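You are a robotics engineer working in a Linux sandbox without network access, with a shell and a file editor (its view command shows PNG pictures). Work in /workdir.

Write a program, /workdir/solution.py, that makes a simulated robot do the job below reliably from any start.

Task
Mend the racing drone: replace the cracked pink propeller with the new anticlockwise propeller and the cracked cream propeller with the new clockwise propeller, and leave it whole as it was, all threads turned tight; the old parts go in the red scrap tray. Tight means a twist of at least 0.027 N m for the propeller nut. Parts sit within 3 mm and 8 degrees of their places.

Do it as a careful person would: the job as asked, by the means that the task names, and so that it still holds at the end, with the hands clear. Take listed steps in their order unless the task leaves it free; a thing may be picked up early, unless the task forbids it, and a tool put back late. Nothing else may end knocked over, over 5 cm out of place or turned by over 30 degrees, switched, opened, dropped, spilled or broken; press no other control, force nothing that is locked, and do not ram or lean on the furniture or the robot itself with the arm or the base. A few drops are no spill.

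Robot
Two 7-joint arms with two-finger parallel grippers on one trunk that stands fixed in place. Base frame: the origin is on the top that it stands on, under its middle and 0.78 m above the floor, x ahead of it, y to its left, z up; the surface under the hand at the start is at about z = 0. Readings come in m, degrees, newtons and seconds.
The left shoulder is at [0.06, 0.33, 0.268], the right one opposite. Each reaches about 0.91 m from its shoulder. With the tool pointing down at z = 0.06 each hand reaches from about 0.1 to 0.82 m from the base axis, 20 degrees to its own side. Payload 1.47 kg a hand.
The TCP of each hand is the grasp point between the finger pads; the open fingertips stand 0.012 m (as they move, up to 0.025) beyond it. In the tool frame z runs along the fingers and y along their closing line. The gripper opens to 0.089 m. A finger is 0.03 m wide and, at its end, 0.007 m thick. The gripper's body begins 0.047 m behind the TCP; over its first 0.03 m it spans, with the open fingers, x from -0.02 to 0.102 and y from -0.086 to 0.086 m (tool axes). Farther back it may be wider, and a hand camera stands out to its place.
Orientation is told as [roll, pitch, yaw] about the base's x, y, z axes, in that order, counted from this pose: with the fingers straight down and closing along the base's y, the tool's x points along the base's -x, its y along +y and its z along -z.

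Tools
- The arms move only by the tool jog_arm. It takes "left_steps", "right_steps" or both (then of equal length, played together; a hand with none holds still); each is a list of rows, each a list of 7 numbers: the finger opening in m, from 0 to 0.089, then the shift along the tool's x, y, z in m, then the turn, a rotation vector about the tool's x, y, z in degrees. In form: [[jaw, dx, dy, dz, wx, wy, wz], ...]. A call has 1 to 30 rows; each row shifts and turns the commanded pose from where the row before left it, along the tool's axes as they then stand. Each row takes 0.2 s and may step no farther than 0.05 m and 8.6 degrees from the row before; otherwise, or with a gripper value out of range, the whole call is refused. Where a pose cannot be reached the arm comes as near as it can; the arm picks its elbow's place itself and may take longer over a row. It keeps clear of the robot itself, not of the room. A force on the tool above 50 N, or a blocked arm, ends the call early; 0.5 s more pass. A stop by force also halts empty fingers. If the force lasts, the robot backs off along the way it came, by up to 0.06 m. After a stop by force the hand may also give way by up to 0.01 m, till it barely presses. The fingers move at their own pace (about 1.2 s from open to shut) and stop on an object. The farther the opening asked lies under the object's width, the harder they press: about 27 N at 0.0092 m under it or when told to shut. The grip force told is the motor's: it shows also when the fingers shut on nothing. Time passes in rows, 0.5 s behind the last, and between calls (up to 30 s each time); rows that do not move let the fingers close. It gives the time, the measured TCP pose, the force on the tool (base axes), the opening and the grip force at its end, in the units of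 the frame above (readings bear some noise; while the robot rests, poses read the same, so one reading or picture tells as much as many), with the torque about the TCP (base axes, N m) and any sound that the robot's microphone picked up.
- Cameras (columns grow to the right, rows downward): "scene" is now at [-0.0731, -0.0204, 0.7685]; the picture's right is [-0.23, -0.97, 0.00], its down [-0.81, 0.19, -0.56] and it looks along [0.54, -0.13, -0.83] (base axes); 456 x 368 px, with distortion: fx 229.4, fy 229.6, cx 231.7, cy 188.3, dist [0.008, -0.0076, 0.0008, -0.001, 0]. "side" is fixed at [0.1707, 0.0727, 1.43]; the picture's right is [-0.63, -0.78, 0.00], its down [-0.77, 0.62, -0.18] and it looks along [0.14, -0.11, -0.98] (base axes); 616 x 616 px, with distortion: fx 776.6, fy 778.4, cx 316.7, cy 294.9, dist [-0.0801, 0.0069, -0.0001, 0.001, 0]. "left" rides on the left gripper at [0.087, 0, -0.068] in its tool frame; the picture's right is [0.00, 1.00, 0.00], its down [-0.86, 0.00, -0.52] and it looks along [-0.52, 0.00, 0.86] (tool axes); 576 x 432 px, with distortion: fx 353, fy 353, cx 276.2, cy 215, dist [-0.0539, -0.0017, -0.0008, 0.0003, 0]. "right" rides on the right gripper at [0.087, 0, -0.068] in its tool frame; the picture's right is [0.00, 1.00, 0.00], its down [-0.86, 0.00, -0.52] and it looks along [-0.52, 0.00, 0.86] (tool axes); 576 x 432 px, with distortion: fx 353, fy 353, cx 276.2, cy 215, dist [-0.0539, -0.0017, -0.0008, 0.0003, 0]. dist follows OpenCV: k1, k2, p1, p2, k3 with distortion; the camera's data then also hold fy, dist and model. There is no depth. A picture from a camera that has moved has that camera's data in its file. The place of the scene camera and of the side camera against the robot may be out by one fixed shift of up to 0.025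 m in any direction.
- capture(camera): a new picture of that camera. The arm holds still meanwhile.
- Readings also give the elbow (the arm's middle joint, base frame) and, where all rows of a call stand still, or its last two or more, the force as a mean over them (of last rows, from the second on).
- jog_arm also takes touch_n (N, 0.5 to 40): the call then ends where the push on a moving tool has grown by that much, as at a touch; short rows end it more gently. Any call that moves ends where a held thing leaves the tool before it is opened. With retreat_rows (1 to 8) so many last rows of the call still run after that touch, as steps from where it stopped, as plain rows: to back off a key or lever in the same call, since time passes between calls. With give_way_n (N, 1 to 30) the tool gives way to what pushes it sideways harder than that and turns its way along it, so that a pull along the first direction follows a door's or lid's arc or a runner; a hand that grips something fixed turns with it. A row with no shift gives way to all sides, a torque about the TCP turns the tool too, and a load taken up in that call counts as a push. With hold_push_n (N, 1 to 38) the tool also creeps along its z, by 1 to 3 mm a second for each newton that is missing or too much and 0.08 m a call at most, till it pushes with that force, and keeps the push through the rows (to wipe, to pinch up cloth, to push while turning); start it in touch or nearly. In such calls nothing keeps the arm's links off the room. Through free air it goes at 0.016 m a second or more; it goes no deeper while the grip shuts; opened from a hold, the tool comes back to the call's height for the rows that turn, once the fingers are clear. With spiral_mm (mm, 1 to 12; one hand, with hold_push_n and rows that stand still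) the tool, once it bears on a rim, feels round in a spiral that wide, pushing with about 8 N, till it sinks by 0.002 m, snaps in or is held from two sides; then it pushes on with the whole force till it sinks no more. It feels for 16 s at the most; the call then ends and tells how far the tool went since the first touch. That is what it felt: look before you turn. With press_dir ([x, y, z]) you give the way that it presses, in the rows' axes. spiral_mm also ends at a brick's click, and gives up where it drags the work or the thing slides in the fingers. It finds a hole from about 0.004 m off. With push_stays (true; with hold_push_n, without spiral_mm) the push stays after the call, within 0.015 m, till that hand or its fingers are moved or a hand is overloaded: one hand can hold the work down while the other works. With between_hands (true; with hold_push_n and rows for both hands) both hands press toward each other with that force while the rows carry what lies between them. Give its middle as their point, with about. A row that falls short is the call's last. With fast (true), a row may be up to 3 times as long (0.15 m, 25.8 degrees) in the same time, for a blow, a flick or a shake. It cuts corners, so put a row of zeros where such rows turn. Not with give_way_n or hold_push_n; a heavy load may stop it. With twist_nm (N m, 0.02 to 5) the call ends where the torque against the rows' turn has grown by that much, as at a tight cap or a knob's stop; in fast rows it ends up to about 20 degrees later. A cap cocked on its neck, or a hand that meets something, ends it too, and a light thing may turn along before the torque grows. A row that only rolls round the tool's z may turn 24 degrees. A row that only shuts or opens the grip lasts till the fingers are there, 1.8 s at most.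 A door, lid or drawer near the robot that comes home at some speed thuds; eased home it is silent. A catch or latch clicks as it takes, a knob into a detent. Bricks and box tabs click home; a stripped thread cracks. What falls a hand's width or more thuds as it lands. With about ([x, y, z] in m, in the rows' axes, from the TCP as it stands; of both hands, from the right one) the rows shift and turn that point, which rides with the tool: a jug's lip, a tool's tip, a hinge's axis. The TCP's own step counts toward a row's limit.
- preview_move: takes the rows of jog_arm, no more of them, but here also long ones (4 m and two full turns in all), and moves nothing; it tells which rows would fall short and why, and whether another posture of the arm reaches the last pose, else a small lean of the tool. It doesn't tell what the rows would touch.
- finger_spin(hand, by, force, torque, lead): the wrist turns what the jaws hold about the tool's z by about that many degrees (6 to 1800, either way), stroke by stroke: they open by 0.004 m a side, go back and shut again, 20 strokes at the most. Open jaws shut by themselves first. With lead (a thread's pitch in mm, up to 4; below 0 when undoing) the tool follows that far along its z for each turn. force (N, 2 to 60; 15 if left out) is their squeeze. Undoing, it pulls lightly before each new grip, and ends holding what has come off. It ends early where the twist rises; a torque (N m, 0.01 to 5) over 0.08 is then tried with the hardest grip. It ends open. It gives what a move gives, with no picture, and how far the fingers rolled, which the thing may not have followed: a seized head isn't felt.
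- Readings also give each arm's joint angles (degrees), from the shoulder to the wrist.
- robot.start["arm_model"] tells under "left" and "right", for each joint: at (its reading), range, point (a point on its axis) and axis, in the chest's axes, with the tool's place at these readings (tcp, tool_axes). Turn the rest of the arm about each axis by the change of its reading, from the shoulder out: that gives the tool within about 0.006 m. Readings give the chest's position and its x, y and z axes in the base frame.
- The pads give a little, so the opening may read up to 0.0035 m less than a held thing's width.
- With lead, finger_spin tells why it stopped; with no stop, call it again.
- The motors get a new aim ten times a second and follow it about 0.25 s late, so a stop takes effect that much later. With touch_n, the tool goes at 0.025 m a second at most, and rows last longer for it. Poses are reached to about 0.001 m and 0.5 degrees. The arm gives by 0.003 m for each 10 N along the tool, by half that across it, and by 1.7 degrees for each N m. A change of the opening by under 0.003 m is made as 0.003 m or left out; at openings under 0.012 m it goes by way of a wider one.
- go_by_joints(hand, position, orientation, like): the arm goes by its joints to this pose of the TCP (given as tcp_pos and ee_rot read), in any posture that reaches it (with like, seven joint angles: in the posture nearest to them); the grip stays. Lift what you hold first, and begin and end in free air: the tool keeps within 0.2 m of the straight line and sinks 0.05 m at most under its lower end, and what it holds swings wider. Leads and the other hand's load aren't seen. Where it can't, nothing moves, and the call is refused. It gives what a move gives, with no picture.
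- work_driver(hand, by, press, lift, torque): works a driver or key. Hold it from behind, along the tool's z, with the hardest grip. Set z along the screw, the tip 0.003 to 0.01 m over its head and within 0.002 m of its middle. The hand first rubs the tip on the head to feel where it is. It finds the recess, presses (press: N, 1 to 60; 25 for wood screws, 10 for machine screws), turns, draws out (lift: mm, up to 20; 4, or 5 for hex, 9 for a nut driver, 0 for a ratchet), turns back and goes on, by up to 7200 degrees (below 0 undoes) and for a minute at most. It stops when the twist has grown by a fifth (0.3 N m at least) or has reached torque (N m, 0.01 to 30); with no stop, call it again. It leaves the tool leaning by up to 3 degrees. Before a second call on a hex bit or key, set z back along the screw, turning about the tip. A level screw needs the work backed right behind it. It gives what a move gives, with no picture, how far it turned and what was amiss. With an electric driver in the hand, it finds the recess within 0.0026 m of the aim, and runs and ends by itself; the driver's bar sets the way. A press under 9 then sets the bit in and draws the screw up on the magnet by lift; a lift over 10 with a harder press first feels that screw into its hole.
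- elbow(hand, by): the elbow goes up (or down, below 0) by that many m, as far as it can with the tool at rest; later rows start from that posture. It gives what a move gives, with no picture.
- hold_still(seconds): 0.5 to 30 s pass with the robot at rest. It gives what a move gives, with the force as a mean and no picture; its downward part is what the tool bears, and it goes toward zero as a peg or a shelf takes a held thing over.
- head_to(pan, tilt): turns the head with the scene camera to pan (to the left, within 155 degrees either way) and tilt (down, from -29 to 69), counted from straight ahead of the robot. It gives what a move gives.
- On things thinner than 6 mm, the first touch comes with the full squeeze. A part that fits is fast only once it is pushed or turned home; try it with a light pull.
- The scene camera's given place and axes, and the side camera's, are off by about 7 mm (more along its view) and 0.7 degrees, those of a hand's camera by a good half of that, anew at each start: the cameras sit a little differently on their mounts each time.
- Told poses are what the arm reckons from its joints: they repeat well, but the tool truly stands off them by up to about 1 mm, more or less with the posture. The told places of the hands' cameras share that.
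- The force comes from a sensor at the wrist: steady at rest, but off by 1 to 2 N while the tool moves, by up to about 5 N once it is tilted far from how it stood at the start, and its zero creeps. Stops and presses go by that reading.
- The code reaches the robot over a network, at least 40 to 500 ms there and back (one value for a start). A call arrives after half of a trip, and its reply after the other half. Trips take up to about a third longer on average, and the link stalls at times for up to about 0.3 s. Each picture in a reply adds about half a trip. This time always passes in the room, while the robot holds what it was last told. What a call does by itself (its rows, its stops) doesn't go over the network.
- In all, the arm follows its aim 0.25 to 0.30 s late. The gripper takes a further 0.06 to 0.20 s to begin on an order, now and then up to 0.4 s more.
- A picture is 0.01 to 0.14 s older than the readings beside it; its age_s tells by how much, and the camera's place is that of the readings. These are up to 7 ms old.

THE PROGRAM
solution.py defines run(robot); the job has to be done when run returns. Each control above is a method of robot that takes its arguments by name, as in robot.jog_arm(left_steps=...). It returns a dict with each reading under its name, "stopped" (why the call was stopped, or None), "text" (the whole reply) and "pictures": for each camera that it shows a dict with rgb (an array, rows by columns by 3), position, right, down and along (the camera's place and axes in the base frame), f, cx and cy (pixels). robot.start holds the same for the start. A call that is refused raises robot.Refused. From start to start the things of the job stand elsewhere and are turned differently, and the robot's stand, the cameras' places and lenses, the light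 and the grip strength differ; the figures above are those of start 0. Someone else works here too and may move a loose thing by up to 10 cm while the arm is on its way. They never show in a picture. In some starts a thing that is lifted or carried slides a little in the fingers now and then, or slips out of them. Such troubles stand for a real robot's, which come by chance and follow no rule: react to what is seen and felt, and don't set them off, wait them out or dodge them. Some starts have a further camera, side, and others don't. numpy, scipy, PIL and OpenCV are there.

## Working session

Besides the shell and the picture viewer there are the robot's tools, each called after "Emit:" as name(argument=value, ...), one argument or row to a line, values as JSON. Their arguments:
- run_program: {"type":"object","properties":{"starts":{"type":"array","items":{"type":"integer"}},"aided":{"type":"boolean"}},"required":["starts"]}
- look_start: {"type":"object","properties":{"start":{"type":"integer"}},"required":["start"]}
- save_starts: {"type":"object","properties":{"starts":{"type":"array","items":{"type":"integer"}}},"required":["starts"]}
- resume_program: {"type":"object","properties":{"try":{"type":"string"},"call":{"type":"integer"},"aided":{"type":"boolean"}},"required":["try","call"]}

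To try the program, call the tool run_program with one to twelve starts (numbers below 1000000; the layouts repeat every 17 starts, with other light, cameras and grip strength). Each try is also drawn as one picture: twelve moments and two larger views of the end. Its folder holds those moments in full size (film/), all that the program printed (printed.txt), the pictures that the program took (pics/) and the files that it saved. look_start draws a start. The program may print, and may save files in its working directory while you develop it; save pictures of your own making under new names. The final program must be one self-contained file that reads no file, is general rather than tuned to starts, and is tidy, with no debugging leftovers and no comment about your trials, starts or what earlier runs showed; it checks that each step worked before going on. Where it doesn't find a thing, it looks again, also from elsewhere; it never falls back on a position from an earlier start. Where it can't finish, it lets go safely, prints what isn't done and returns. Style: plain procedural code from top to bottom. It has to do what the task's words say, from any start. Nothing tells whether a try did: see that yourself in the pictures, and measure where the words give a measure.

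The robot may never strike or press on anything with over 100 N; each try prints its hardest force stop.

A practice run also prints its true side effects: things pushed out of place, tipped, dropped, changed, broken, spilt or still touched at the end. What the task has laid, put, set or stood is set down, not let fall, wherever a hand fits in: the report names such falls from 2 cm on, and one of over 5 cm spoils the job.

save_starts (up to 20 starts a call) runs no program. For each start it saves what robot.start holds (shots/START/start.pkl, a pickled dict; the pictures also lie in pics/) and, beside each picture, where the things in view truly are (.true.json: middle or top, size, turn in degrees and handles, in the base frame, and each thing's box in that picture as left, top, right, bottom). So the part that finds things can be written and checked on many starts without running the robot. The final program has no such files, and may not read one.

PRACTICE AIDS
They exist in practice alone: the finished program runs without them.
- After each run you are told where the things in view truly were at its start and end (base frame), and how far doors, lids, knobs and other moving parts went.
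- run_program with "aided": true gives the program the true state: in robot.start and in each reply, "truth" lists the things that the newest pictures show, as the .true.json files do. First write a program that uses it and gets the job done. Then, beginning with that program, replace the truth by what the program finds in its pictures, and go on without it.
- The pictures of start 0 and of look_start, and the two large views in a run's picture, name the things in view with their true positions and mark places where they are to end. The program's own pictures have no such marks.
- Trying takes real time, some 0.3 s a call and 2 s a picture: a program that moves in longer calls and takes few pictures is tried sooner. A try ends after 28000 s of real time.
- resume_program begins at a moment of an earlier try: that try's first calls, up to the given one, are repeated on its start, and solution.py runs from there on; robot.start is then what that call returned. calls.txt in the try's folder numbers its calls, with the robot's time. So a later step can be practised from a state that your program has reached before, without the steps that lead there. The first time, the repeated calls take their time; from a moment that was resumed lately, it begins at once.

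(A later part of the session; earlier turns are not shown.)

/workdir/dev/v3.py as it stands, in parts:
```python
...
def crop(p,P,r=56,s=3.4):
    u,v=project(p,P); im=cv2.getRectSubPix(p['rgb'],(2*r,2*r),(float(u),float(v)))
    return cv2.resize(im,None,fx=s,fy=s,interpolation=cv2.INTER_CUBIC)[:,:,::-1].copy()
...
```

Emit:
run_program(
  starts=[408,409,410,411,412,413,414,415,416,417],
  aided=false,
)

```text
start 408: the program ran to its end; ended at 1264 s after 427 calls; force stops 0; side effects: none; picture: runs/056_start408/film.png
truly, at the start (base frame, m): clockwise propeller middle [0.461, -0.05, 0.035], turned -90.0 degrees; anticlockwise propeller middle [0.52, 0.27, 0.024], turned -70.0 degrees; anticlockwise propeller middle [0.332, -0.046, 0.035], turned -90.0 degrees; clockwise propeller middle [0.561, 0.146, 0.024], turned -70.0 degrees; propeller nut middle [0.472, -0.056, 0.041], turned -90.0 degrees; propeller nut middle [0.473, -0.234, 0.041], turned -90.0 degrees; propeller nut middle [0.339, -0.237, 0.041], turned -90.0 degrees; cracked pink propeller middle [0.483, -0.238, 0.035], turned -90.0 degrees; cracked cream propeller middle [0.346, -0.228, 0.035], turned -90.0 degrees; red scrap tray top [0.295, -0.505, 0.004], turned -90.0 degrees; battery connector middle [0.415, -0.11, 0.055], turned to 67.1 degrees (shut 0.0, open 82.0); rear right motor middle [0.472, -0.056, 0.022], turned to -0.0 degrees (shut 0.0, open 360.0); second screw box lid middle [0.555, -0.027, 0.01], turned to -0.0 degrees (shut 0.0, open 150.0); racing drone middle [0.403, -0.147, 0.047], turned -90.0 degrees; third screw box lid middle [0.555, -0.069, 0.01], turned to -0.0 degrees (shut 0.0, open 150.0); front right motor middle [0.336, -0.058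, 0.022], turned to -0.0 degrees (shut 0.0, open 360.0)
truly, at the end (base frame, m): clockwise propeller middle [0.459, -0.041, 0.035], turned -86.0 degrees; anticlockwise propeller middle [0.474, -0.22, 0.035], turned 94.0 degrees; anticlockwise propeller middle [0.331, -0.046, 0.035], turned -86.0 degrees; clockwise propeller middle [0.362, -0.238, 0.035], turned -147.0 degrees; propeller nut middle [0.47, -0.046, 0.041], turned -86.0 degrees; propeller nut middle [0.484, -0.224, 0.041], turned -28.0 degrees; propeller nut middle [0.351, -0.237, 0.041], turned -24.0 degrees; cracked pink propeller middle [0.293, -0.49, 0.008], turned 168.0 degrees; cracked cream propeller middle [0.298, -0.468, 0.015], turned -41.0 degrees; red scrap tray top [0.295, -0.505, 0.004], turned -90.0 degrees; rear left motor middle [0.484, -0.224, 0.022], turned to 64.5 degrees (shut 0.0, open 360.0); front left motor middle [0.351, -0.237, 0.022], turned to 46.8 degrees (shut 0.0, open 360.0); racing drone middle [0.408, -0.142, 0.047], turned -86.0 degrees; silicone repair mat middle [0.435, -0.164, 0.004], turned -90.0 degrees; battery connector middle [0.418, -0.104, 0.055], turned to 67.2 degrees (shut 0.0, open 82.0); drinking glass middle [0.606, -0.438, 0.052], turned -90.0 degrees
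truly, parts that move: battery connector turns from 0 (shut) to 82 (open) degrees: 67.1 at the start, 67.1 to 67.2 on the way, 67.2 at the end; rear right motor turns from 0 (shut) to 360 (open) degrees: -0 at the start, -0 to -0 on the way, 0 at the end; second screw box lid turns from 0 (shut) to 150 (open) degrees: -0 at the start, -0 to -0 on the way, -0 at the end; third screw box lid turns from 0 (shut) to 150 (open) degrees: -0 at the start, -0 to -0 on the way, -0 at the end; front right motor turns from 0 (shut) to 360 (open) degrees: -0 at the start, -0 to -0 on the way, 0 at the end; front left motor turns from 0 (shut) to 360 (open) degrees: -0 at the start, -0 to 115.6 on the way, 46.8 at the end; rear left motor turns from 0 (shut) to 360 (open) degrees: -0 at the start, -40.5 to 81.2 on the way, 64.5 at the end; first screw box lid turns from 0 (shut) to 150 (open) degrees: -0 at the start, -0 to -0 on the way, -0 at the end
Both propellers are replaced and their nuts are tight.

start 409: the program ran to its end; ended at 953 s after 419 calls; force stops 0; side effects: none; picture: runs/056_start409/film.png
truly, at the start (base frame, m): clockwise propeller middle [0.461, -0.15, 0.035], turned -90.0 degrees; anticlockwise propeller middle [0.552, 0.17, 0.024], turned -73.0 degrees; anticlockwise propeller middle [0.332, -0.146, 0.035], turned -90.0 degrees; clockwise propeller middle [0.588, 0.044, 0.024], turned -73.0 degrees; propeller nut middle [0.472, -0.156, 0.041], turned -90.0 degrees; propeller nut middle [0.473, -0.334, 0.041], turned -90.0 degrees; propeller nut middle [0.336, -0.158, 0.041], turned -90.0 degrees; propeller nut middle [0.339, -0.337, 0.041], turned -90.0 degrees; cracked pink propeller middle [0.483, -0.338, 0.035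], turned -90.0 degrees; cracked cream propeller middle [0.346, -0.328, 0.035], turned -90.0 degrees; red scrap tray top [0.295, -0.605, 0.004], turned -90.0 degrees; drinking glass middle [0.605, -0.538, 0.052], turned -90.0 degrees; rear left motor middle [0.473, -0.334, 0.022], turned to -0.0 degrees (shut 0.0, open 360.0); front left motor middle [0.339, -0.337, 0.022], turned to -0.0 degrees (shut 0.0, open 360.0); coiled cable middle [0.688, -0.494, 0.467], turned -4.0 degrees; red scrap tray middle [0.295, -0.605, 0.013], turned -90.0 degrees
truly, at the end (base frame, m): clockwise propeller middle [0.46, -0.145, 0.035], turned -88.0 degrees; anticlockwise propeller middle [0.469, -0.324, 0.035], turned 90.0 degrees; anticlockwise propeller middle [0.331, -0.146, 0.035], turned -88.0 degrees; clockwise propeller middle [0.357, -0.338, 0.035], turned -145.0 degrees; propeller nut middle [0.47, -0.151, 0.041], turned -88.0 degrees; propeller nut middle [0.479, -0.329, 0.041], turned 20.0 degrees; propeller nut middle [0.335, -0.159, 0.041], turned -88.0 degrees; propeller nut middle [0.345, -0.337, 0.041], turned -30.0 degrees; cracked pink propeller middle [0.293, -0.589, 0.008], turned 171.0 degrees; cracked cream propeller middle [0.297, -0.569, 0.015], turned -41.0 degrees; red scrap tray top [0.295, -0.605, 0.004], turned -90.0 degrees; rear left motor middle [0.479, -0.329, 0.022], turned to 61.8 degrees (shut 0.0, open 360.0); front left motor middle [0.345, -0.337, 0.022], turned to 39.1 degrees (shut 0.0, open 360.0); racing drone middle [0.405, -0.244, 0.047], turned -88.0 degrees; silicone repair mat middle [0.434, -0.266, 0.004], turned -90.0 degrees; battery connector middle [0.416, -0.207, 0.055], turned to 67.1 degrees (shut 0.0, open 82.0)
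truly, parts that move: rear left motor turns from 0 (shut) to 360 (open) degrees: -0 at the start, -25.6 to 74.9 on the way, 61.8 at the end; front left motor turns from 0 (shut) to 360 (open) degrees: -0 at the start, -11.1 to 95.7 on the way, 39.1 at the end; battery connector turns from 0 (shut) to 82 (open) degrees: 67.1 at the start, 67.1 to 67.1 on the way, 67.1 at the end; front right motor turns from 0 (shut) to 360 (open) degrees: -0 at the start, -0 to -0 on the way, -0 at the end; rear right motor turns from 0 (shut) to 360 (open) degrees: 0 at the start, 0 to 0 on the way, -0 at the end; second screw box lid turns from 0 (shut) to 150 (open) degrees: -0 at the start, -0 to -0 on the way, -0 at the end; third screw box lid turns from 0 (shut) to 150 (open) degrees: -0 at the start, -0 to -0 on the way, -0 at the end; first screw box lid turns from 0 (shut) to 150 (open) degrees: -0 at the start, -0 to -0 on the way, -0 at the end
Both propellers are replaced and their nuts are tight.

start 410: the program ran to its end; ended at 1107 s after 490 calls; force stops 0; side effects: none; picture: runs/056_start410/film.png
truly, at the start (base frame, m): clockwise propeller middle [0.461, -0.05, 0.035], turned -90.0 degrees; anticlockwise propeller middle [0.51, 0.273, 0.024], turned -68.0 degrees; anticlockwise propeller middle [0.332, -0.046, 0.035], turned -90.0 degrees; clockwise propeller middle [0.556, 0.151, 0.024], turned -68.0 degrees; propeller nut middle [0.472, -0.056, 0.041], turned -90.0 degrees; propeller nut middle [0.473, -0.234, 0.041], turned -90.0 degrees; cracked pink propeller middle [0.483, -0.238, 0.035], turned -90.0 degrees; cracked cream propeller middle [0.346, -0.228, 0.035], turned -90.0 degrees; red scrap tray top [0.295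, -0.505, 0.004], turned -90.0 degrees; coiled cable middle [0.688, -0.394, 0.467], turned -4.0 degrees; soldering iron middle [0.663, -0.542, 0.113], turned -91.0 degrees; drinking glass middle [0.605, -0.438, 0.052], turned -90.0 degrees; battery connector middle [0.415, -0.11, 0.055], turned to 67.1 degrees (shut 0.0, open 82.0); masking tape middle [0.728, -0.559, 0.473], turned -106.0 degrees; hex driver middle [0.722, -0.311, 0.094], turned -100.0 degrees; tip sponge middle [0.618, -0.55, 0.041], turned -90.0 degrees
truly, at the end (base frame, m): clockwise propeller middle [0.458, -0.053, 0.035], turned -86.0 degrees; anticlockwise propeller middle [0.47, -0.234, 0.035], turned 102.0 degrees; anticlockwise propeller middle [0.329, -0.057, 0.035], turned -86.0 degrees; clockwise propeller middle [0.358, -0.25, 0.035], turned -156.0 degrees; propeller nut middle [0.469, -0.059, 0.041], turned -86.0 degrees; propeller nut middle [0.481, -0.236, 0.041], turned 93.0 degrees; propeller nut middle [0.347, -0.247, 0.041], turned 0.0 degrees; cracked pink propeller middle [0.293, -0.492, 0.008], turned 174.0 degrees; cracked cream propeller middle [0.297, -0.47, 0.015], turned -44.0 degrees; red scrap tray top [0.295, -0.505, 0.004], turned -90.0 degrees; rear left motor middle [0.481, -0.236, 0.022], turned to 36.1 degrees (shut 0.0, open 360.0); front left motor middle [0.347, -0.247, 0.022], turned to 45.9 degrees (shut 0.0, open 360.0); racing drone middle [0.405, -0.153, 0.047], turned -86.0 degrees; silicone repair mat middle [0.433, -0.166, 0.004], turned -90.0 degrees; battery connector middle [0.415, -0.116, 0.055], turned to 67.1 degrees (shut 0.0, open 82.0); drinking glass middle [0.605, -0.438, 0.052], turned -90.0 degrees
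truly, parts that move: battery connector turns from 0 (shut) to 82 (open) degrees: 67.1 at the start, 67.1 to 67.1 on the way, 67.1 at the end; rear left motor turns from 0 (shut) to 360 (open) degrees: -0 at the start, -40.1 to 54.2 on the way, 36.1 at the end; front left motor turns from 0 (shut) to 360 (open) degrees: -0 at the start, -0 to 119.3 on the way, 45.9 at the end; front right motor turns from 0 (shut) to 360 (open) degrees: -0 at the start, -0 to -0 on the way, -0 at the end; rear right motor turns from 0 (shut) to 360 (open) degrees: -0 at the start, -0 to -0 on the way, -0 at the end; second screw box lid turns from 0 (shut) to 150 (open) degrees: -0 at the start, -0 to -0 on the way, -0 at the end; first screw box lid turns from 0 (shut) to 150 (open) degrees: -0 at the start, -0 to -0 on the way, -0 at the end; third screw box lid turns from 0 (shut) to 150 (open) degrees: -0 at the start, -0 to -0 on the way, -0 at the end
Both propellers are replaced and their nuts are tight.

start 411: the program ran to its end; ended at 1152 s after 464 calls; force stops 0; side effects: none; picture: runs/056_start411/film.png
truly, at the start (base frame, m): clockwise propeller middle [0.411, -0.1, 0.035], turned -90.0 degrees; anticlockwise propeller middle [0.504, 0.221, 0.024], turned -103.0 degrees; anticlockwise propeller middle [0.282, -0.096, 0.035], turned -90.0 degrees; clockwise propeller middle [0.471, 0.095, 0.024], turned -103.0 degrees; propeller nut middle [0.422, -0.106, 0.041], turned -90.0 degrees; propeller nut middle [0.423, -0.284, 0.041], turned -90.0 degrees; propeller nut middle [0.286, -0.108, 0.041], turned -90.0 degrees; propeller nut middle [0.289, -0.287, 0.041], turned -90.0 degrees; cracked pink propeller middle [0.433, -0.288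, 0.035], turned -90.0 degrees; cracked cream propeller middle [0.296, -0.278, 0.035], turned -90.0 degrees; red scrap tray top [0.245, -0.555, 0.004], turned -90.0 degrees; coiled cable middle [0.638, -0.444, 0.467], turned -4.0 degrees; battery connector middle [0.365, -0.16, 0.055], turned to 67.1 degrees (shut 0.0, open 82.0); front right motor middle [0.286, -0.108, 0.022], turned to -0.0 degrees (shut 0.0, open 360.0); masking tape middle [0.678, -0.609, 0.473], turned -106.0 degrees; rear right motor middle [0.422, -0.106, 0.022], turned to -0.0 degrees (shut 0.0, open 360.0)
truly, at the end (base frame, m): clockwise propeller middle [0.41, -0.094, 0.035], turned -91.0 degrees; anticlockwise propeller middle [0.428, -0.273, 0.035], turned -38.0 degrees; anticlockwise propeller middle [0.281, -0.088, 0.035], turned -91.0 degrees; clockwise propeller middle [0.296, -0.281, 0.035], turned -149.0 degrees; propeller nut middle [0.42, -0.1, 0.041], turned -91.0 degrees; propeller nut middle [0.419, -0.278, 0.041], turned -52.0 degrees; propeller nut middle [0.284, -0.101, 0.041], turned -91.0 degrees; propeller nut middle [0.284, -0.28, 0.041], turned -19.0 degrees; cracked pink propeller middle [0.257, -0.529, 0.015], turned 135.0 degrees; cracked cream propeller middle [0.238, -0.522, 0.014], turned -55.0 degrees; red scrap tray top [0.247, -0.553, 0.004], turned -91.0 degrees; rear left motor middle [0.419, -0.278, 0.022], turned to 44.0 degrees (shut 0.0, open 360.0); front left motor middle [0.284, -0.28, 0.022], turned to 51.6 degrees (shut 0.0, open 360.0); racing drone middle [0.35, -0.19, 0.047], turned -91.0 degrees; silicone repair mat middle [0.383, -0.216, 0.004], turned -90.0 degrees; battery connector middle [0.363, -0.153, 0.055], turned to 67.1 degrees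 (shut 0.0, open 82.0)
truly, parts that move: battery connector turns from 0 (shut) to 82 (open) degrees: 67.1 at the start, 67.1 to 67.1 on the way, 67.1 at the end; front right motor turns from 0 (shut) to 360 (open) degrees: -0 at the start, -0 to -0 on the way, 0 at the end; rear right motor turns from 0 (shut) to 360 (open) degrees: -0 at the start, -0 to -0 on the way, 0 at the end; front left motor turns from 0 (shut) to 360 (open) degrees: -0 at the start, -0 to 112.9 on the way, 51.6 at the end; rear left motor turns from 0 (shut) to 360 (open) degrees: -0 at the start, -40 to 72.3 on the way, 44 at the end; second screw box lid turns from 0 (shut) to 150 (open) degrees: -0 at the start, -0 to -0 on the way, -0 at the end; third screw box lid turns from 0 (shut) to 150 (open) degrees: -0 at the start, -0 to -0 on the way, -0 at the end; first screw box lid turns from 0 (shut) to 150 (open) degrees: -0 at the start, -0 to -0 on the way, -0 at the end
While scrapping the cracked pink propeller: the propeller slipped out of the fingers.
While scrapping the cracked pink propeller: the fingers do not get hold of the propeller.
Both propellers are replaced and their nuts are tight.

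start 412: the program ran to its end; ended at 1152 s after 439 calls; force stops 0; side effects: none; picture: runs/056_start412/film.png
truly, at the start (base frame, m): clockwise propeller middle [0.411, -0.05, 0.035], turned -90.0 degrees; anticlockwise propeller middle [0.429, 0.264, 0.024], turned -87.0 degrees; anticlockwise propeller middle [0.282, -0.046, 0.035], turned -90.0 degrees; clockwise propeller middle [0.433, 0.133, 0.024], turned -87.0 degrees; propeller nut middle [0.422, -0.056, 0.041], turned -90.0 degrees; propeller nut middle [0.423, -0.234, 0.041], turned -90.0 degrees; propeller nut middle [0.286, -0.058, 0.041], turned -90.0 degrees; propeller nut middle [0.289, -0.237, 0.041], turned -90.0 degrees; cracked pink propeller middle [0.433, -0.238, 0.035], turned -90.0 degrees; cracked cream propeller middle [0.296, -0.228, 0.035], turned -90.0 degrees; red scrap tray top [0.245, -0.505, 0.004], turned -90.0 degrees; coiled cable middle [0.638, -0.394, 0.467], turned -4.0 degrees; soldering iron middle [0.613, -0.542, 0.113], turned -91.0 degrees; drinking glass middle [0.555, -0.438, 0.052], turned -90.0 degrees; battery connector middle [0.365, -0.11, 0.055], turned to 67.1 degrees (shut 0.0, open 82.0); soldering iron cord middle [0.435, -0.627, 0.037]
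truly, at the end (base frame, m): clockwise propeller middle [0.406, -0.048, 0.035], turned -85.0 degrees; anticlockwise propeller middle [0.443, -0.225, 0.035], turned -36.0 degrees; anticlockwise propeller middle [0.278, -0.055, 0.035], turned -85.0 degrees; clockwise propeller middle [0.311, -0.246, 0.035], turned -147.0 degrees; propeller nut middle [0.417, -0.053, 0.041], turned -85.0 degrees; propeller nut middle [0.433, -0.231, 0.041], turned -47.0 degrees; propeller nut middle [0.282, -0.067, 0.041], turned -85.0 degrees; propeller nut middle [0.3, -0.245, 0.041], turned -4.0 degrees; cracked pink propeller middle [0.245, -0.493, 0.008], turned 174.0 degrees; cracked cream propeller middle [0.247, -0.47, 0.015], turned -45.0 degrees; red scrap tray top [0.245, -0.505, 0.004], turned -90.0 degrees; rear left motor middle [0.433, -0.231, 0.022], turned to 62.0 degrees (shut 0.0, open 360.0); front left motor middle [0.3, -0.245, 0.022], turned to 16.8 degrees (shut 0.0, open 360.0); racing drone middle [0.356, -0.149, 0.047], turned -85.0 degrees; silicone repair mat middle [0.384, -0.166, 0.004], turned -90.0 degrees; battery connector middle [0.365, -0.112, 0.055], turned to 67.1 degrees (shut 0.0, open 82.0)
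truly, parts that move: battery connector turns from 0 (shut) to 82 (open) degrees: 67.1 at the start, 67.1 to 67.1 on the way, 67.1 at the end; front left motor turns from 0 (shut) to 360 (open) degrees: -0 at the start, -26.5 to 73.6 on the way, 16.8 at the end; front right motor turns from 0 (shut) to 360 (open) degrees: -0 at the start, -0 to -0 on the way, -0 at the end; rear left motor turns from 0 (shut) to 360 (open) degrees: -0 at the start, -40.6 to 101.3 on the way, 62 at the end; rear right motor turns from 0 (shut) to 360 (open) degrees: 0 at the start, 0 to 0 on the way, -0 at the end; second screw box lid turns from 0 (shut) to 150 (open) degrees: -0 at the start, -0 to -0 on the way, -0 at the end; third screw box lid turns from 0 (shut) to 150 (open) degrees: -0 at the start, -0 to -0 on the way, -0 at the end; first screw box lid turns from 0 (shut) to 150 (open) degrees: -0 at the start, -0 to -0 on the way, -0 at the end
While fitting the new cream propeller: the cream propeller is no longer where it was.
Both propellers are replaced and their nuts are tight.

start 413: the program ran to its end; ended at 1202 s after 430 calls; force stops 0; side effects: none; picture: runs/056_start413/film.png
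truly, at the start (base frame, m): clockwise propeller middle [0.461, -0.05, 0.035], turned -90.0 degrees; anticlockwise propeller middle [0.514, 0.279, 0.024], turned -64.0 degrees; anticlockwise propeller middle [0.332, -0.046, 0.035], turned -90.0 degrees; clockwise propeller middle [0.569, 0.16, 0.024], turned -64.0 degrees; propeller nut middle [0.472, -0.056, 0.041], turned -90.0 degrees; propeller nut middle [0.473, -0.234, 0.041], turned -90.0 degrees; propeller nut middle [0.336, -0.058, 0.041], turned -90.0 degrees; propeller nut middle [0.339, -0.237, 0.041], turned -90.0 degrees; cracked pink propeller middle [0.483, -0.238, 0.035], turned -90.0 degrees; cracked cream propeller middle [0.346, -0.228, 0.035], turned -90.0 degrees; red scrap tray top [0.295, -0.505, 0.004], turned -90.0 degrees; battery connector middle [0.415, -0.11, 0.055], turned to 67.1 degrees (shut 0.0, open 82.0); front right motor middle [0.336, -0.058, 0.022], turned to -0.0 degrees (shut 0.0, open 360.0); rear right motor middle [0.472, -0.056, 0.022], turned to -0.0 degrees (shut 0.0, open 360.0); racing drone middle [0.403, -0.147, 0.047], turned -90.0 degrees; silicone repair mat middle [0.433, -0.166, 0.004], turned -90.0 degrees
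truly, at the end (base frame, m): clockwise propeller middle [0.46, -0.046, 0.035], turned -90.0 degrees; anticlockwise propeller middle [0.463, -0.225, 0.035], turned 89.0 degrees; anticlockwise propeller middle [0.331, -0.042, 0.035], turned -90.0 degrees; clockwise propeller middle [0.35, -0.236, 0.035], turned -153.0 degrees; propeller nut middle [0.47, -0.052, 0.041], turned -90.0 degrees; propeller nut middle [0.473, -0.23, 0.041], turned -43.0 degrees; propeller nut middle [0.334, -0.055, 0.041], turned -90.0 degrees; propeller nut middle [0.339, -0.234, 0.041], turned -17.0 degrees; cracked pink propeller middle [0.292, -0.488, 0.008], turned 167.0 degrees; cracked cream propeller middle [0.296, -0.468, 0.015], turned -41.0 degrees; red scrap tray top [0.295, -0.505, 0.004], turned -90.0 degrees; rear left motor middle [0.473, -0.23, 0.022], turned to 1.8 degrees (shut 0.0, open 360.0); front left motor middle [0.339, -0.234, 0.022], turned to 44.6 degrees (shut 0.0, open 360.0); racing drone middle [0.402, -0.143, 0.047], turned -90.0 degrees; silicone repair mat middle [0.433, -0.166, 0.004], turned -90.0 degrees; battery connector middle [0.414, -0.106, 0.055], turned to 67.2 degrees (shut 0.0, open 82.0)
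truly, parts that move: battery connector turns from 0 (shut) to 82 (open) degrees: 67.1 at the start, 67.1 to 67.2 on the way, 67.2 at the end; front right motor turns from 0 (shut) to 360 (open) degrees: -0 at the start, -0 to -0 on the way, 0 at the end; rear right motor turns from 0 (shut) to 360 (open) degrees: -0 at the start, -0 to -0 on the way, 0 at the end; front left motor turns from 0 (shut) to 360 (open) degrees: -0 at the start, -0 to 117 on the way, 44.6 at the end; rear left motor turns from 0 (shut) to 360 (open) degrees: -0 at the start, -40 to 29.1 on the way, 1.8 at the end; second screw box lid turns from 0 (shut) to 150 (open) degrees: -0 at the start, -0 to -0 on the way, -0 at the end; first screw box lid turns from 0 (shut) to 150 (open) degrees: -0 at the start, -0 to -0 on the way, -0 at the end; third screw box lid turns from 0 (shut) to 150 (open) degrees: -0 at the start, -0 to -0 on the way, -0 at the end
Both propellers are replaced and their nuts are tight.

start 414: the program ran to its end; ended at 1328 s after 481 calls; force stops 0; side effects: none; picture: runs/056_start414/film.png
truly, at the start (base frame, m): clockwise propeller middle [0.461, -0.15, 0.035], turned -90.0 degrees; anticlockwise propeller middle [0.5, 0.169, 0.024], turned -90.0 degrees; anticlockwise propeller middle [0.332, -0.146, 0.035], turned -90.0 degrees; clockwise propeller middle [0.498, 0.038, 0.024], turned -90.0 degrees; propeller nut middle [0.472, -0.156, 0.041], turned -90.0 degrees; propeller nut middle [0.473, -0.334, 0.041], turned -90.0 degrees; propeller nut middle [0.336, -0.158, 0.041], turned -90.0 degrees; propeller nut middle [0.339, -0.337, 0.041], turned -90.0 degrees; cracked pink propeller middle [0.483, -0.338, 0.035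], turned -90.0 degrees; cracked cream propeller middle [0.346, -0.328, 0.035], turned -90.0 degrees; red scrap tray top [0.295, -0.605, 0.004], turned -90.0 degrees; coiled cable middle [0.688, -0.494, 0.467], turned -4.0 degrees; battery connector middle [0.415, -0.21, 0.055], turned to 67.1 degrees (shut 0.0, open 82.0); front right motor middle [0.336, -0.158, 0.022], turned to -0.0 degrees (shut 0.0, open 360.0); rear right motor middle [0.472, -0.156, 0.022], turned to -0.0 degrees (shut 0.0, open 360.0); drinking glass middle [0.606, -0.538, 0.052], turned -90.0 degrees
truly, at the end (base frame, m): clockwise propeller middle [0.46, -0.145, 0.035], turned -89.0 degrees; anticlockwise propeller middle [0.484, -0.324, 0.035], turned -40.0 degrees; anticlockwise propeller middle [0.331, -0.143, 0.035], turned -89.0 degrees; clockwise propeller middle [0.337, -0.323, 0.035], turned -32.0 degrees; propeller nut middle [0.471, -0.151, 0.041], turned -89.0 degrees; propeller nut middle [0.475, -0.329, 0.041], turned 6.0 degrees; propeller nut middle [0.335, -0.155, 0.041], turned -89.0 degrees; propeller nut middle [0.341, -0.334, 0.041], turned 83.0 degrees; cracked pink propeller middle [0.29, -0.587, 0.008], turned 166.0 degrees; cracked cream propeller middle [0.295, -0.567, 0.015], turned -44.0 degrees; red scrap tray top [0.295, -0.605, 0.004], turned -90.0 degrees; rear left motor middle [0.475, -0.329, 0.022], turned to 50.1 degrees (shut 0.0, open 360.0); front left motor middle [0.341, -0.334, 0.022], turned to 53.8 degrees (shut 0.0, open 360.0); racing drone middle [0.403, -0.243, 0.047], turned -89.0 degrees; silicone repair mat middle [0.433, -0.266, 0.004], turned -90.0 degrees; battery connector middle [0.415, -0.205, 0.055], turned to 67.2 degrees (shut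 0.0, open 82.0)
truly, parts that move: battery connector turns from 0 (shut) to 82 (open) degrees: 67.1 at the start, 67.1 to 67.2 on the way, 67.2 at the end; front right motor turns from 0 (shut) to 360 (open) degrees: -0 at the start, -0 to -0 on the way, -0 at the end; rear right motor turns from 0 (shut) to 360 (open) degrees: -0 at the start, -0 to -0 on the way, -0 at the end; front left motor turns from 0 (shut) to 360 (open) degrees: -0 at the start, -12.6 to 122 on the way, 53.8 at the end; rear left motor turns from 0 (shut) to 360 (open) degrees: -0 at the start, -25.4 to 74.9 on the way, 50.1 at the end; second screw box lid turns from 0 (shut) to 150 (open) degrees: -0 at the start, -0 to -0 on the way, -0 at the end; third screw box lid turns from 0 (shut) to 150 (open) degrees: -0 at the start, -0 to -0 on the way, -0 at the end; first screw box lid turns from 0 (shut) to 150 (open) degrees: -0 at the start, -0 to -0 on the way, -0 at the end
While fitting the new cream propeller: the new cream propeller does not hang on its stand.
Both propellers are replaced and their nuts are tight.

start 415: the program ran to its end; ended at 997 s after 433 calls; force stops 0; side effects: none; picture: runs/056_start415/film.png
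truly, at the start (base frame, m): clockwise propeller middle [0.461, -0.1, 0.035], turned -90.0 degrees; anticlockwise propeller middle [0.527, 0.221, 0.024], turned -100.0 degrees; anticlockwise propeller middle [0.332, -0.096, 0.035], turned -90.0 degrees; clockwise propeller middle [0.502, 0.093, 0.024], turned -100.0 degrees; propeller nut middle [0.472, -0.106, 0.041], turned -90.0 degrees; propeller nut middle [0.473, -0.284, 0.041], turned -90.0 degrees; propeller nut middle [0.336, -0.108, 0.041], turned -90.0 degrees; propeller nut middle [0.339, -0.287, 0.041], turned -90.0 degrees; cracked pink propeller middle [0.483, -0.288, 0.035], turned -90.0 degrees; cracked cream propeller middle [0.346, -0.278, 0.035], turned -90.0 degrees; drinking glass middle [0.606, -0.488, 0.052], turned -90.0 degrees; soldering iron middle [0.663, -0.592, 0.113], turned -91.0 degrees; red scrap tray middle [0.295, -0.555, 0.013], turned -90.0 degrees; soldering iron cord middle [0.485, -0.677, 0.037]; coiled cable middle [0.688, -0.444, 0.467], turned -4.0 degrees; rear left motor middle [0.473, -0.284, 0.022], turned to -0.0 degrees (shut 0.0, open 360.0)
truly, at the end (base frame, m): clockwise propeller middle [0.46, -0.094, 0.035], turned -86.0 degrees; anticlockwise propeller middle [0.493, -0.271, 0.035], turned -33.0 degrees; anticlockwise propeller middle [0.331, -0.098, 0.035], turned -86.0 degrees; clockwise propeller middle [0.362, -0.29, 0.035], turned -146.0 degrees; propeller nut middle [0.471, -0.099, 0.041], turned -86.0 degrees; propeller nut middle [0.484, -0.277, 0.041], turned -50.0 degrees; propeller nut middle [0.336, -0.11, 0.041], turned -86.0 degrees; propeller nut middle [0.35, -0.289, 0.041], turned 93.0 degrees; cracked pink propeller middle [0.292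, -0.538, 0.008], turned 167.0 degrees; cracked cream propeller middle [0.297, -0.518, 0.015], turned -41.0 degrees; red scrap tray top [0.295, -0.555, 0.004], turned -90.0 degrees; rear left motor middle [0.484, -0.277, 0.022], turned to 21.0 degrees (shut 0.0, open 360.0); front left motor middle [0.35, -0.289, 0.022], turned to 48.2 degrees (shut 0.0, open 360.0); racing drone middle [0.408, -0.194, 0.047], turned -86.0 degrees; silicone repair mat middle [0.436, -0.215, 0.004], turned -90.0 degrees; battery connector middle [0.418, -0.157, 0.055], turned to 67.1 degrees (shut 0.0, open 82.0)
truly, parts that move: rear left motor turns from 0 (shut) to 360 (open) degrees: -0 at the start, -39.1 to 48 on the way, 21 at the end; battery connector turns from 0 (shut) to 82 (open) degrees: 67.1 at the start, 67.1 to 67.1 on the way, 67.1 at the end; front left motor turns from 0 (shut) to 360 (open) degrees: -0 at the start, -2.3 to 108.4 on the way, 48.2 at the end; front right motor turns from 0 (shut) to 360 (open) degrees: -0 at the start, -0 to -0 on the way, -0 at the end; rear right motor turns from 0 (shut) to 360 (open) degrees: -0 at the start, -0 to -0 on the way, -0 at the end; second screw box lid turns from 0 (shut) to 150 (open) degrees: -0 at the start, -0 to -0 on the way, -0 at the end; first screw box lid turns from 0 (shut) to 150 (open) degrees: -0 at the start, -0 to -0 on the way, -0 at the end; third screw box lid turns from 0 (shut) to 150 (open) degrees: -0 at the start, -0 to -0 on the way, -0 at the end
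Both propellers are replaced and their nuts are tight.

start 416: the program ran to its end; ended at 1023 s after 421 calls; force stops 0; side effects: none; picture: runs/056_start416/film.png
truly, at the start (base frame, m): clockwise propeller middle [0.411, 0.0, 0.035], turned -90.0 degrees; anticlockwise propeller middle [0.485, 0.321, 0.024], turned -102.0 degrees; anticlockwise propeller middle [0.282, 0.004, 0.035], turned -90.0 degrees; clockwise propeller middle [0.455, 0.194, 0.024], turned -102.0 degrees; propeller nut middle [0.422, -0.006, 0.041], turned -90.0 degrees; propeller nut middle [0.423, -0.184, 0.041], turned -90.0 degrees; propeller nut middle [0.286, -0.008, 0.041], turned -90.0 degrees; propeller nut middle [0.289, -0.187, 0.041], turned -90.0 degrees; cracked pink propeller middle [0.433, -0.188, 0.035], turned -90.0 degrees; cracked cream propeller middle [0.296, -0.178, 0.035], turned -90.0 degrees; red scrap tray top [0.245, -0.455, 0.004], turned -90.0 degrees; battery connector middle [0.365, -0.06, 0.055], turned to 67.1 degrees (shut 0.0, open 82.0); coiled cable middle [0.638, -0.344, 0.467], turned -4.0 degrees; rear right motor middle [0.422, -0.006, 0.022], turned to -0.0 degrees (shut 0.0, open 360.0); front left motor middle [0.289, -0.187, 0.022], turned to -0.0 degrees (shut 0.0, open 360.0); rear left motor middle [0.423, -0.184, 0.022], turned to -0.0 degrees (shut 0.0, open 360.0)
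truly, at the end (base frame, m): clockwise propeller middle [0.405, -0.009, 0.035], turned -92.0 degrees; anticlockwise propeller middle [0.42, -0.189, 0.035], turned -40.0 degrees; anticlockwise propeller middle [0.276, -0.001, 0.035], turned -92.0 degrees; clockwise propeller middle [0.288, -0.195, 0.035], turned -154.0 degrees; propeller nut middle [0.415, -0.016, 0.041], turned -92.0 degrees; propeller nut middle [0.41, -0.194, 0.041], turned -39.0 degrees; propeller nut middle [0.279, -0.013, 0.041], turned -92.0 degrees; propeller nut middle [0.276, -0.192, 0.041], turned -4.0 degrees; cracked pink propeller middle [0.241, -0.44, 0.008], turned 171.0 degrees; cracked cream propeller middle [0.245, -0.42, 0.015], turned -42.0 degrees; red scrap tray top [0.245, -0.455, 0.004], turned -90.0 degrees; rear left motor middle [0.41, -0.194, 0.022], turned to 49.9 degrees (shut 0.0, open 360.0); front left motor middle [0.276, -0.192, 0.022], turned to 46.0 degrees (shut 0.0, open 360.0); racing drone middle [0.343, -0.104, 0.047], turned -92.0 degrees; battery connector middle [0.357, -0.067, 0.055], turned to 67.1 degrees (shut 0.0, open 82.0); silicone repair mat middle [0.383, -0.116, 0.004], turned -90.0 degrees
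truly, parts that move: battery connector turns from 0 (shut) to 82 (open) degrees: 67.1 at the start, 67.1 to 67.1 on the way, 67.1 at the end; rear right motor turns from 0 (shut) to 360 (open) degrees: -0 at the start, -0 to -0 on the way, 0 at the end; front left motor turns from 0 (shut) to 360 (open) degrees: -0 at the start, -0.2 to 113.8 on the way, 46 at the end; rear left motor turns from 0 (shut) to 360 (open) degrees: -0 at the start, -40.8 to 80.9 on the way, 49.9 at the end; front right motor turns from 0 (shut) to 360 (open) degrees: -0 at the start, -0 to -0 on the way, 0 at the end; second screw box lid turns from 0 (shut) to 150 (open) degrees: -0 at the start, -0 to -0 on the way, -0 at the end; third screw box lid turns from 0 (shut) to 150 (open) degrees: -0 at the start, -0 to -0 on the way, -0 at the end; first screw box lid turns from 0 (shut) to 150 (open) degrees: -0 at the start, -0 to -0 on the way, -0 at the end
Both propellers are replaced and their nuts are tight.

start 417: the program ran to its end; ended at 982 s after 425 calls; force stops 0; side effects: none; picture: runs/056_start417/film.png
truly, at the start (base frame, m): clockwise propeller middle [0.461, -0.1, 0.035], turned -90.0 degrees; anticlockwise propeller middle [0.553, 0.236, 0.024], turned -87.0 degrees; anticlockwise propeller middle [0.332, -0.096, 0.035], turned -90.0 degrees; clockwise propeller middle [0.557, 0.105, 0.024], turned -87.0 degrees; propeller nut middle [0.472, -0.106, 0.041], turned -90.0 degrees; propeller nut middle [0.473, -0.284, 0.041], turned -90.0 degrees; propeller nut middle [0.336, -0.108, 0.041], turned -90.0 degrees; propeller nut middle [0.339, -0.287, 0.041], turned -90.0 degrees; cracked pink propeller middle [0.483, -0.288, 0.035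], turned -90.0 degrees; cracked cream propeller middle [0.346, -0.278, 0.035], turned -90.0 degrees; red scrap tray top [0.295, -0.555, 0.004], turned -90.0 degrees; battery connector middle [0.415, -0.16, 0.055], turned to 67.1 degrees (shut 0.0, open 82.0); front right motor middle [0.336, -0.108, 0.022], turned to -0.0 degrees (shut 0.0, open 360.0); rear right motor middle [0.472, -0.106, 0.022], turned to -0.0 degrees (shut 0.0, open 360.0); racing drone middle [0.403, -0.197, 0.047], turned -90.0 degrees; second screw box lid middle [0.555, -0.078, 0.01], turned to -0.0 degrees (shut 0.0, open 150.0)
truly, at the end (base frame, m): clockwise propeller middle [0.459, -0.104, 0.035], turned -89.0 degrees; anticlockwise propeller middle [0.482, -0.282, 0.035], turned -37.0 degrees; anticlockwise propeller middle [0.33, -0.101, 0.035], turned -89.0 degrees; clockwise propeller middle [0.35, -0.295, 0.035], turned -155.0 degrees; propeller nut middle [0.47, -0.11, 0.041], turned -89.0 degrees; propeller nut middle [0.473, -0.288, 0.041], turned -48.0 degrees; propeller nut middle [0.334, -0.113, 0.041], turned -89.0 degrees; propeller nut middle [0.339, -0.292, 0.041], turned -32.0 degrees; cracked pink propeller middle [0.291, -0.542, 0.008], turned 172.0 degrees; cracked cream propeller middle [0.297, -0.52, 0.015], turned -42.0 degrees; red scrap tray top [0.295, -0.555, 0.004], turned -90.0 degrees; rear left motor middle [0.473, -0.288, 0.022], turned to 52.5 degrees (shut 0.0, open 360.0); front left motor middle [0.339, -0.292, 0.022], turned to 43.4 degrees (shut 0.0, open 360.0); racing drone middle [0.402, -0.201, 0.047], turned -89.0 degrees; battery connector middle [0.414, -0.164, 0.055], turned to 67.1 degrees (shut 0.0, open 82.0); silicone repair mat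 middle [0.433, -0.216, 0.004], turned -90.0 degrees
truly, parts that move: battery connector turns from 0 (shut) to 82 (open) degrees: 67.1 at the start, 67.1 to 67.1 on the way, 67.1 at the end; front right motor turns from 0 (shut) to 360 (open) degrees: -0 at the start, -0 to -0 on the way, -0 at the end; rear right motor turns from 0 (shut) to 360 (open) degrees: -0 at the start, -0 to -0 on the way, -0 at the end; second screw box lid turns from 0 (shut) to 150 (open) degrees: -0 at the start, -0 to -0 on the way, -0 at the end; front left motor turns from 0 (shut) to 360 (open) degrees: -0 at the start, -0 to 110.8 on the way, 43.4 at the end; rear left motor turns from 0 (shut) to 360 (open) degrees: -0 at the start, -39.8 to 78 on the way, 52.5 at the end; third screw box lid turns from 0 (shut) to 150 (open) degrees: -0 at the start, -0 to -0 on the way, -0 at the end; first screw box lid turns from 0 (shut) to 150 (open) degrees: -0 at the start, -0 to -0 on the way, -0 at the end
Both propellers are replaced and their nuts are tight.
```

View /workdir/runs/056_start411/film.png

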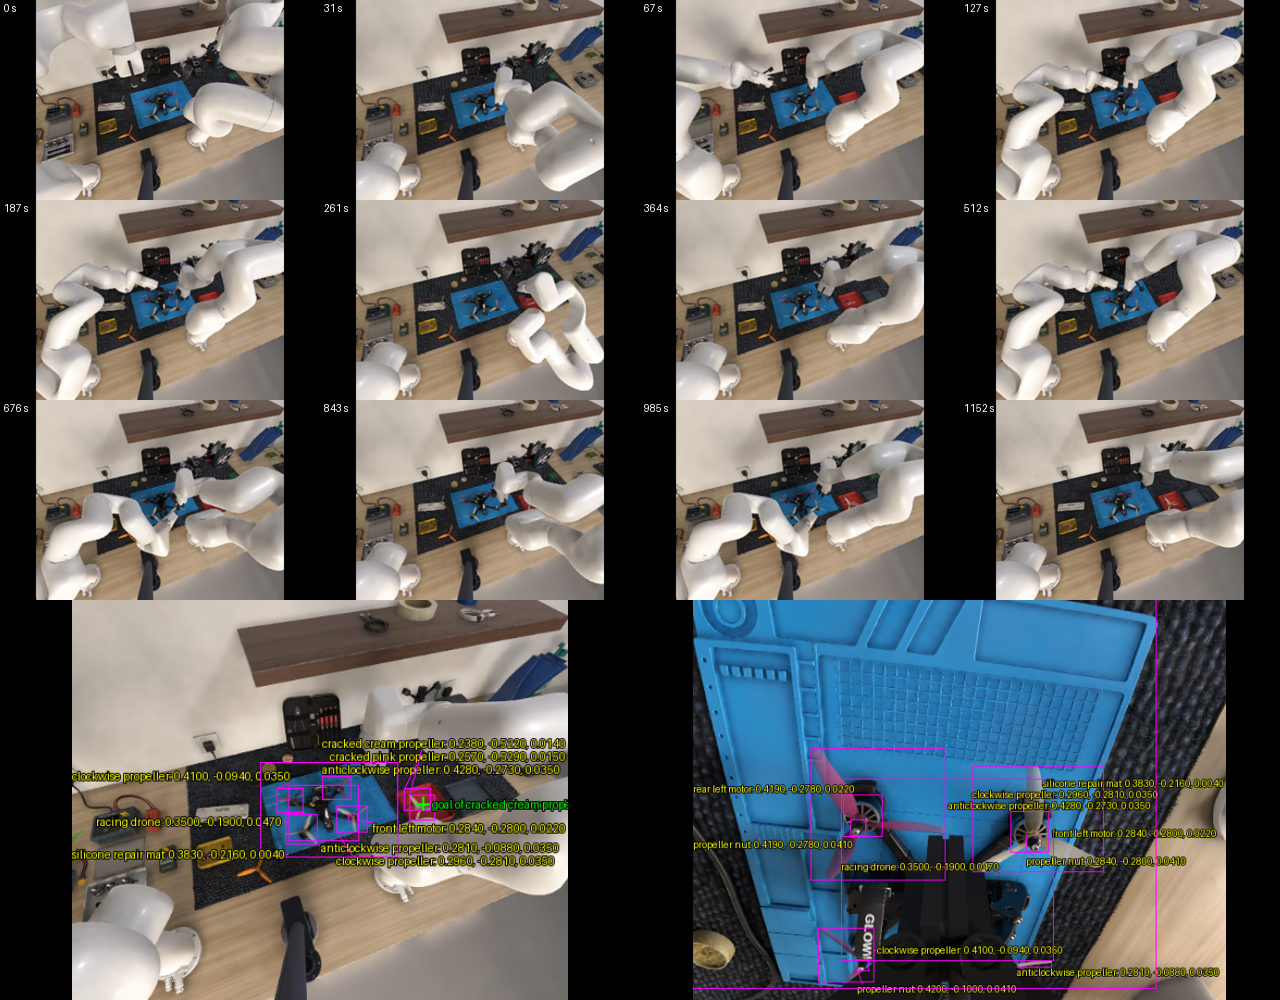

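```bash
cd /workdir && for s in 408 409 410 411 412 413 414 415 416 417; do echo $s $(ls runs/056_start$s/pics/*.png | wc -l) $(ls runs/056_start$s/film | tr '\n' ' '); done; tail -n 12 runs/056_start410/calls.txt | cut -c1-200; ls runs/056_start410/pics | tail -n 8
```

```text
408 62 00_0s.png 01_35s.png 02_72s.png 03_123s.png 04_189s.png 05_284s.png 06_399s.png 07_561s.png 08_782s.png 09_918s.png 10_1084s.png 11_1264s.png
409 62 00_0s.png 01_39s.png 02_65s.png 03_110s.png 04_163s.png 05_235s.png 06_300s.png 07_418s.png 08_590s.png 09_767s.png 10_853s.png 11_953s.png
410 73 00_0s.png 01_35s.png 02_73s.png 03_128s.png 04_185s.png 05_266s.png 06_335s.png 07_467s.png 08_651s.png 09_805s.png 10_941s.png 11_1107s.png
411 70 00_0s.png 01_31s.png 02_67s.png 03_127s.png 04_187s.png 05_261s.png 06_364s.png 07_512s.png 08_676s.png 09_843s.png 10_985s.png 11_1152s.png
412 66 00_0s.png 01_34s.png 02_71s.png 03_121s.png 04_180s.png 05_251s.png 06_391s.png 07_551s.png 08_720s.png 09_846s.png 10_991s.png 11_1152s.png
413 63 00_0s.png 01_40s.png 02_82s.png 03_123s.png 04_186s.png 05_269s.png 06_380s.png 07_538s.png 08_753s.png 09_887s.png 10_1041s.png 11_1202s.png
414 69 00_0s.png 01_30s.png 02_80s.png 03_141s.png 04_212s.png 05_298s.png 06_468s.png 07_650s.png 08_817s.png 09_957s.png 10_1185s.png 11_1328s.png
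415 63 00_0s.png 01_35s.png 02_74s.png 03_104s.png 04_164s.png 05_230s.png 06_328s.png 07_459s.png 08_638s.png 09_750s.png 10_882s.png 11_997s.png
416 62 00_0s.png 01_38s.png 02_63s.png 03_119s.png 04_177s.png 05_248s.png 06_309s.png 07_432s.png 08_612s.png 09_802s.png 10_895s.png 11_1023s.png
417 62 00_0s.png 01_36s.png 02_61s.png 03_113s.png 04_171s.png 05_242s.png 06_304s.png 07_430s.png 08_594s.png 09_775s.png 10_861s.png 11_982s.png
478 1088.7 s jog_arm
479 1090.6 s jog_arm
480 1094.3 s go_by_joints
481 1096.6 s jog_arm
482 1096.8 s capture
483 1098.7 s jog_arm
484 1099.6 s jog_arm
485 1103.0 s jog_arm
486 1103.9 s jog_arm
487 1104.8 s jog_arm
488 1105.9 s jog_arm
489 1107.2 s jog_arm
486_right.json
486_right.png
498_right.json
498_right.png
504_right.json
504_right.png
537_right.json
537_right.png
```

```bash
cd /workdir && cat > dev/endmont.py <<'E'
import sys,glob,json,re,cv2,numpy as np
run=sys.argv[1]; rows=[]
for d in sorted(glob.glob('runs/%s_start*'%run)):
    fs=sorted(glob.glob(d+'/pics/*_right.png'),key=lambda f:int(re.findall(r'(\d+)_right',f)[0]))
    best=None
    for f in fs:
        im=cv2.imread(f).astype(float); b,g,r=np.moveaxis(im+5,-1,0)
        red=((r>1.6*g)&(r>1.6*b)&(g<1.4*b)&(r>40)).mean()
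        if red>0.15: best=f
    a=cv2.resize(cv2.imread(best),(300,225),interpolation=cv2.INTER_AREA)
    cv2.putText(a,d.split('start')[1],(4,18),0,0.6,(0,255,255),2)
    rows.append(a)
while len(rows)%4: rows.append(0*rows[0])
cv2.imwrite('dev/trays_%s.png'%run,np.vstack([np.hstack(rows[i:i+4]) for i in range(0,len(rows),4)]))
E
python dev/endmont.py 056; for s in 408 409 410 411 412 413 414 415 416 417; do python - <<E
from PIL import Image
im=Image.open('/workdir/runs/056_start$s/film.png').convert('RGB').crop((693,600,1227,1000)).resize((400,300)); im.save('/tmp/e_$s.png')
E
done; python - <<'E'
from PIL import Image
import glob
fs=sorted(glob.glob('/tmp/e_4*.png')); M=Image.new('RGB',(1600,900))
for i,f in enumerate(fs): M.paste(Image.open(f),(400*(i%4),300*(i//4)))
M.save('/workdir/dev/ends_056.png')
E
```

```text
(no output)
```

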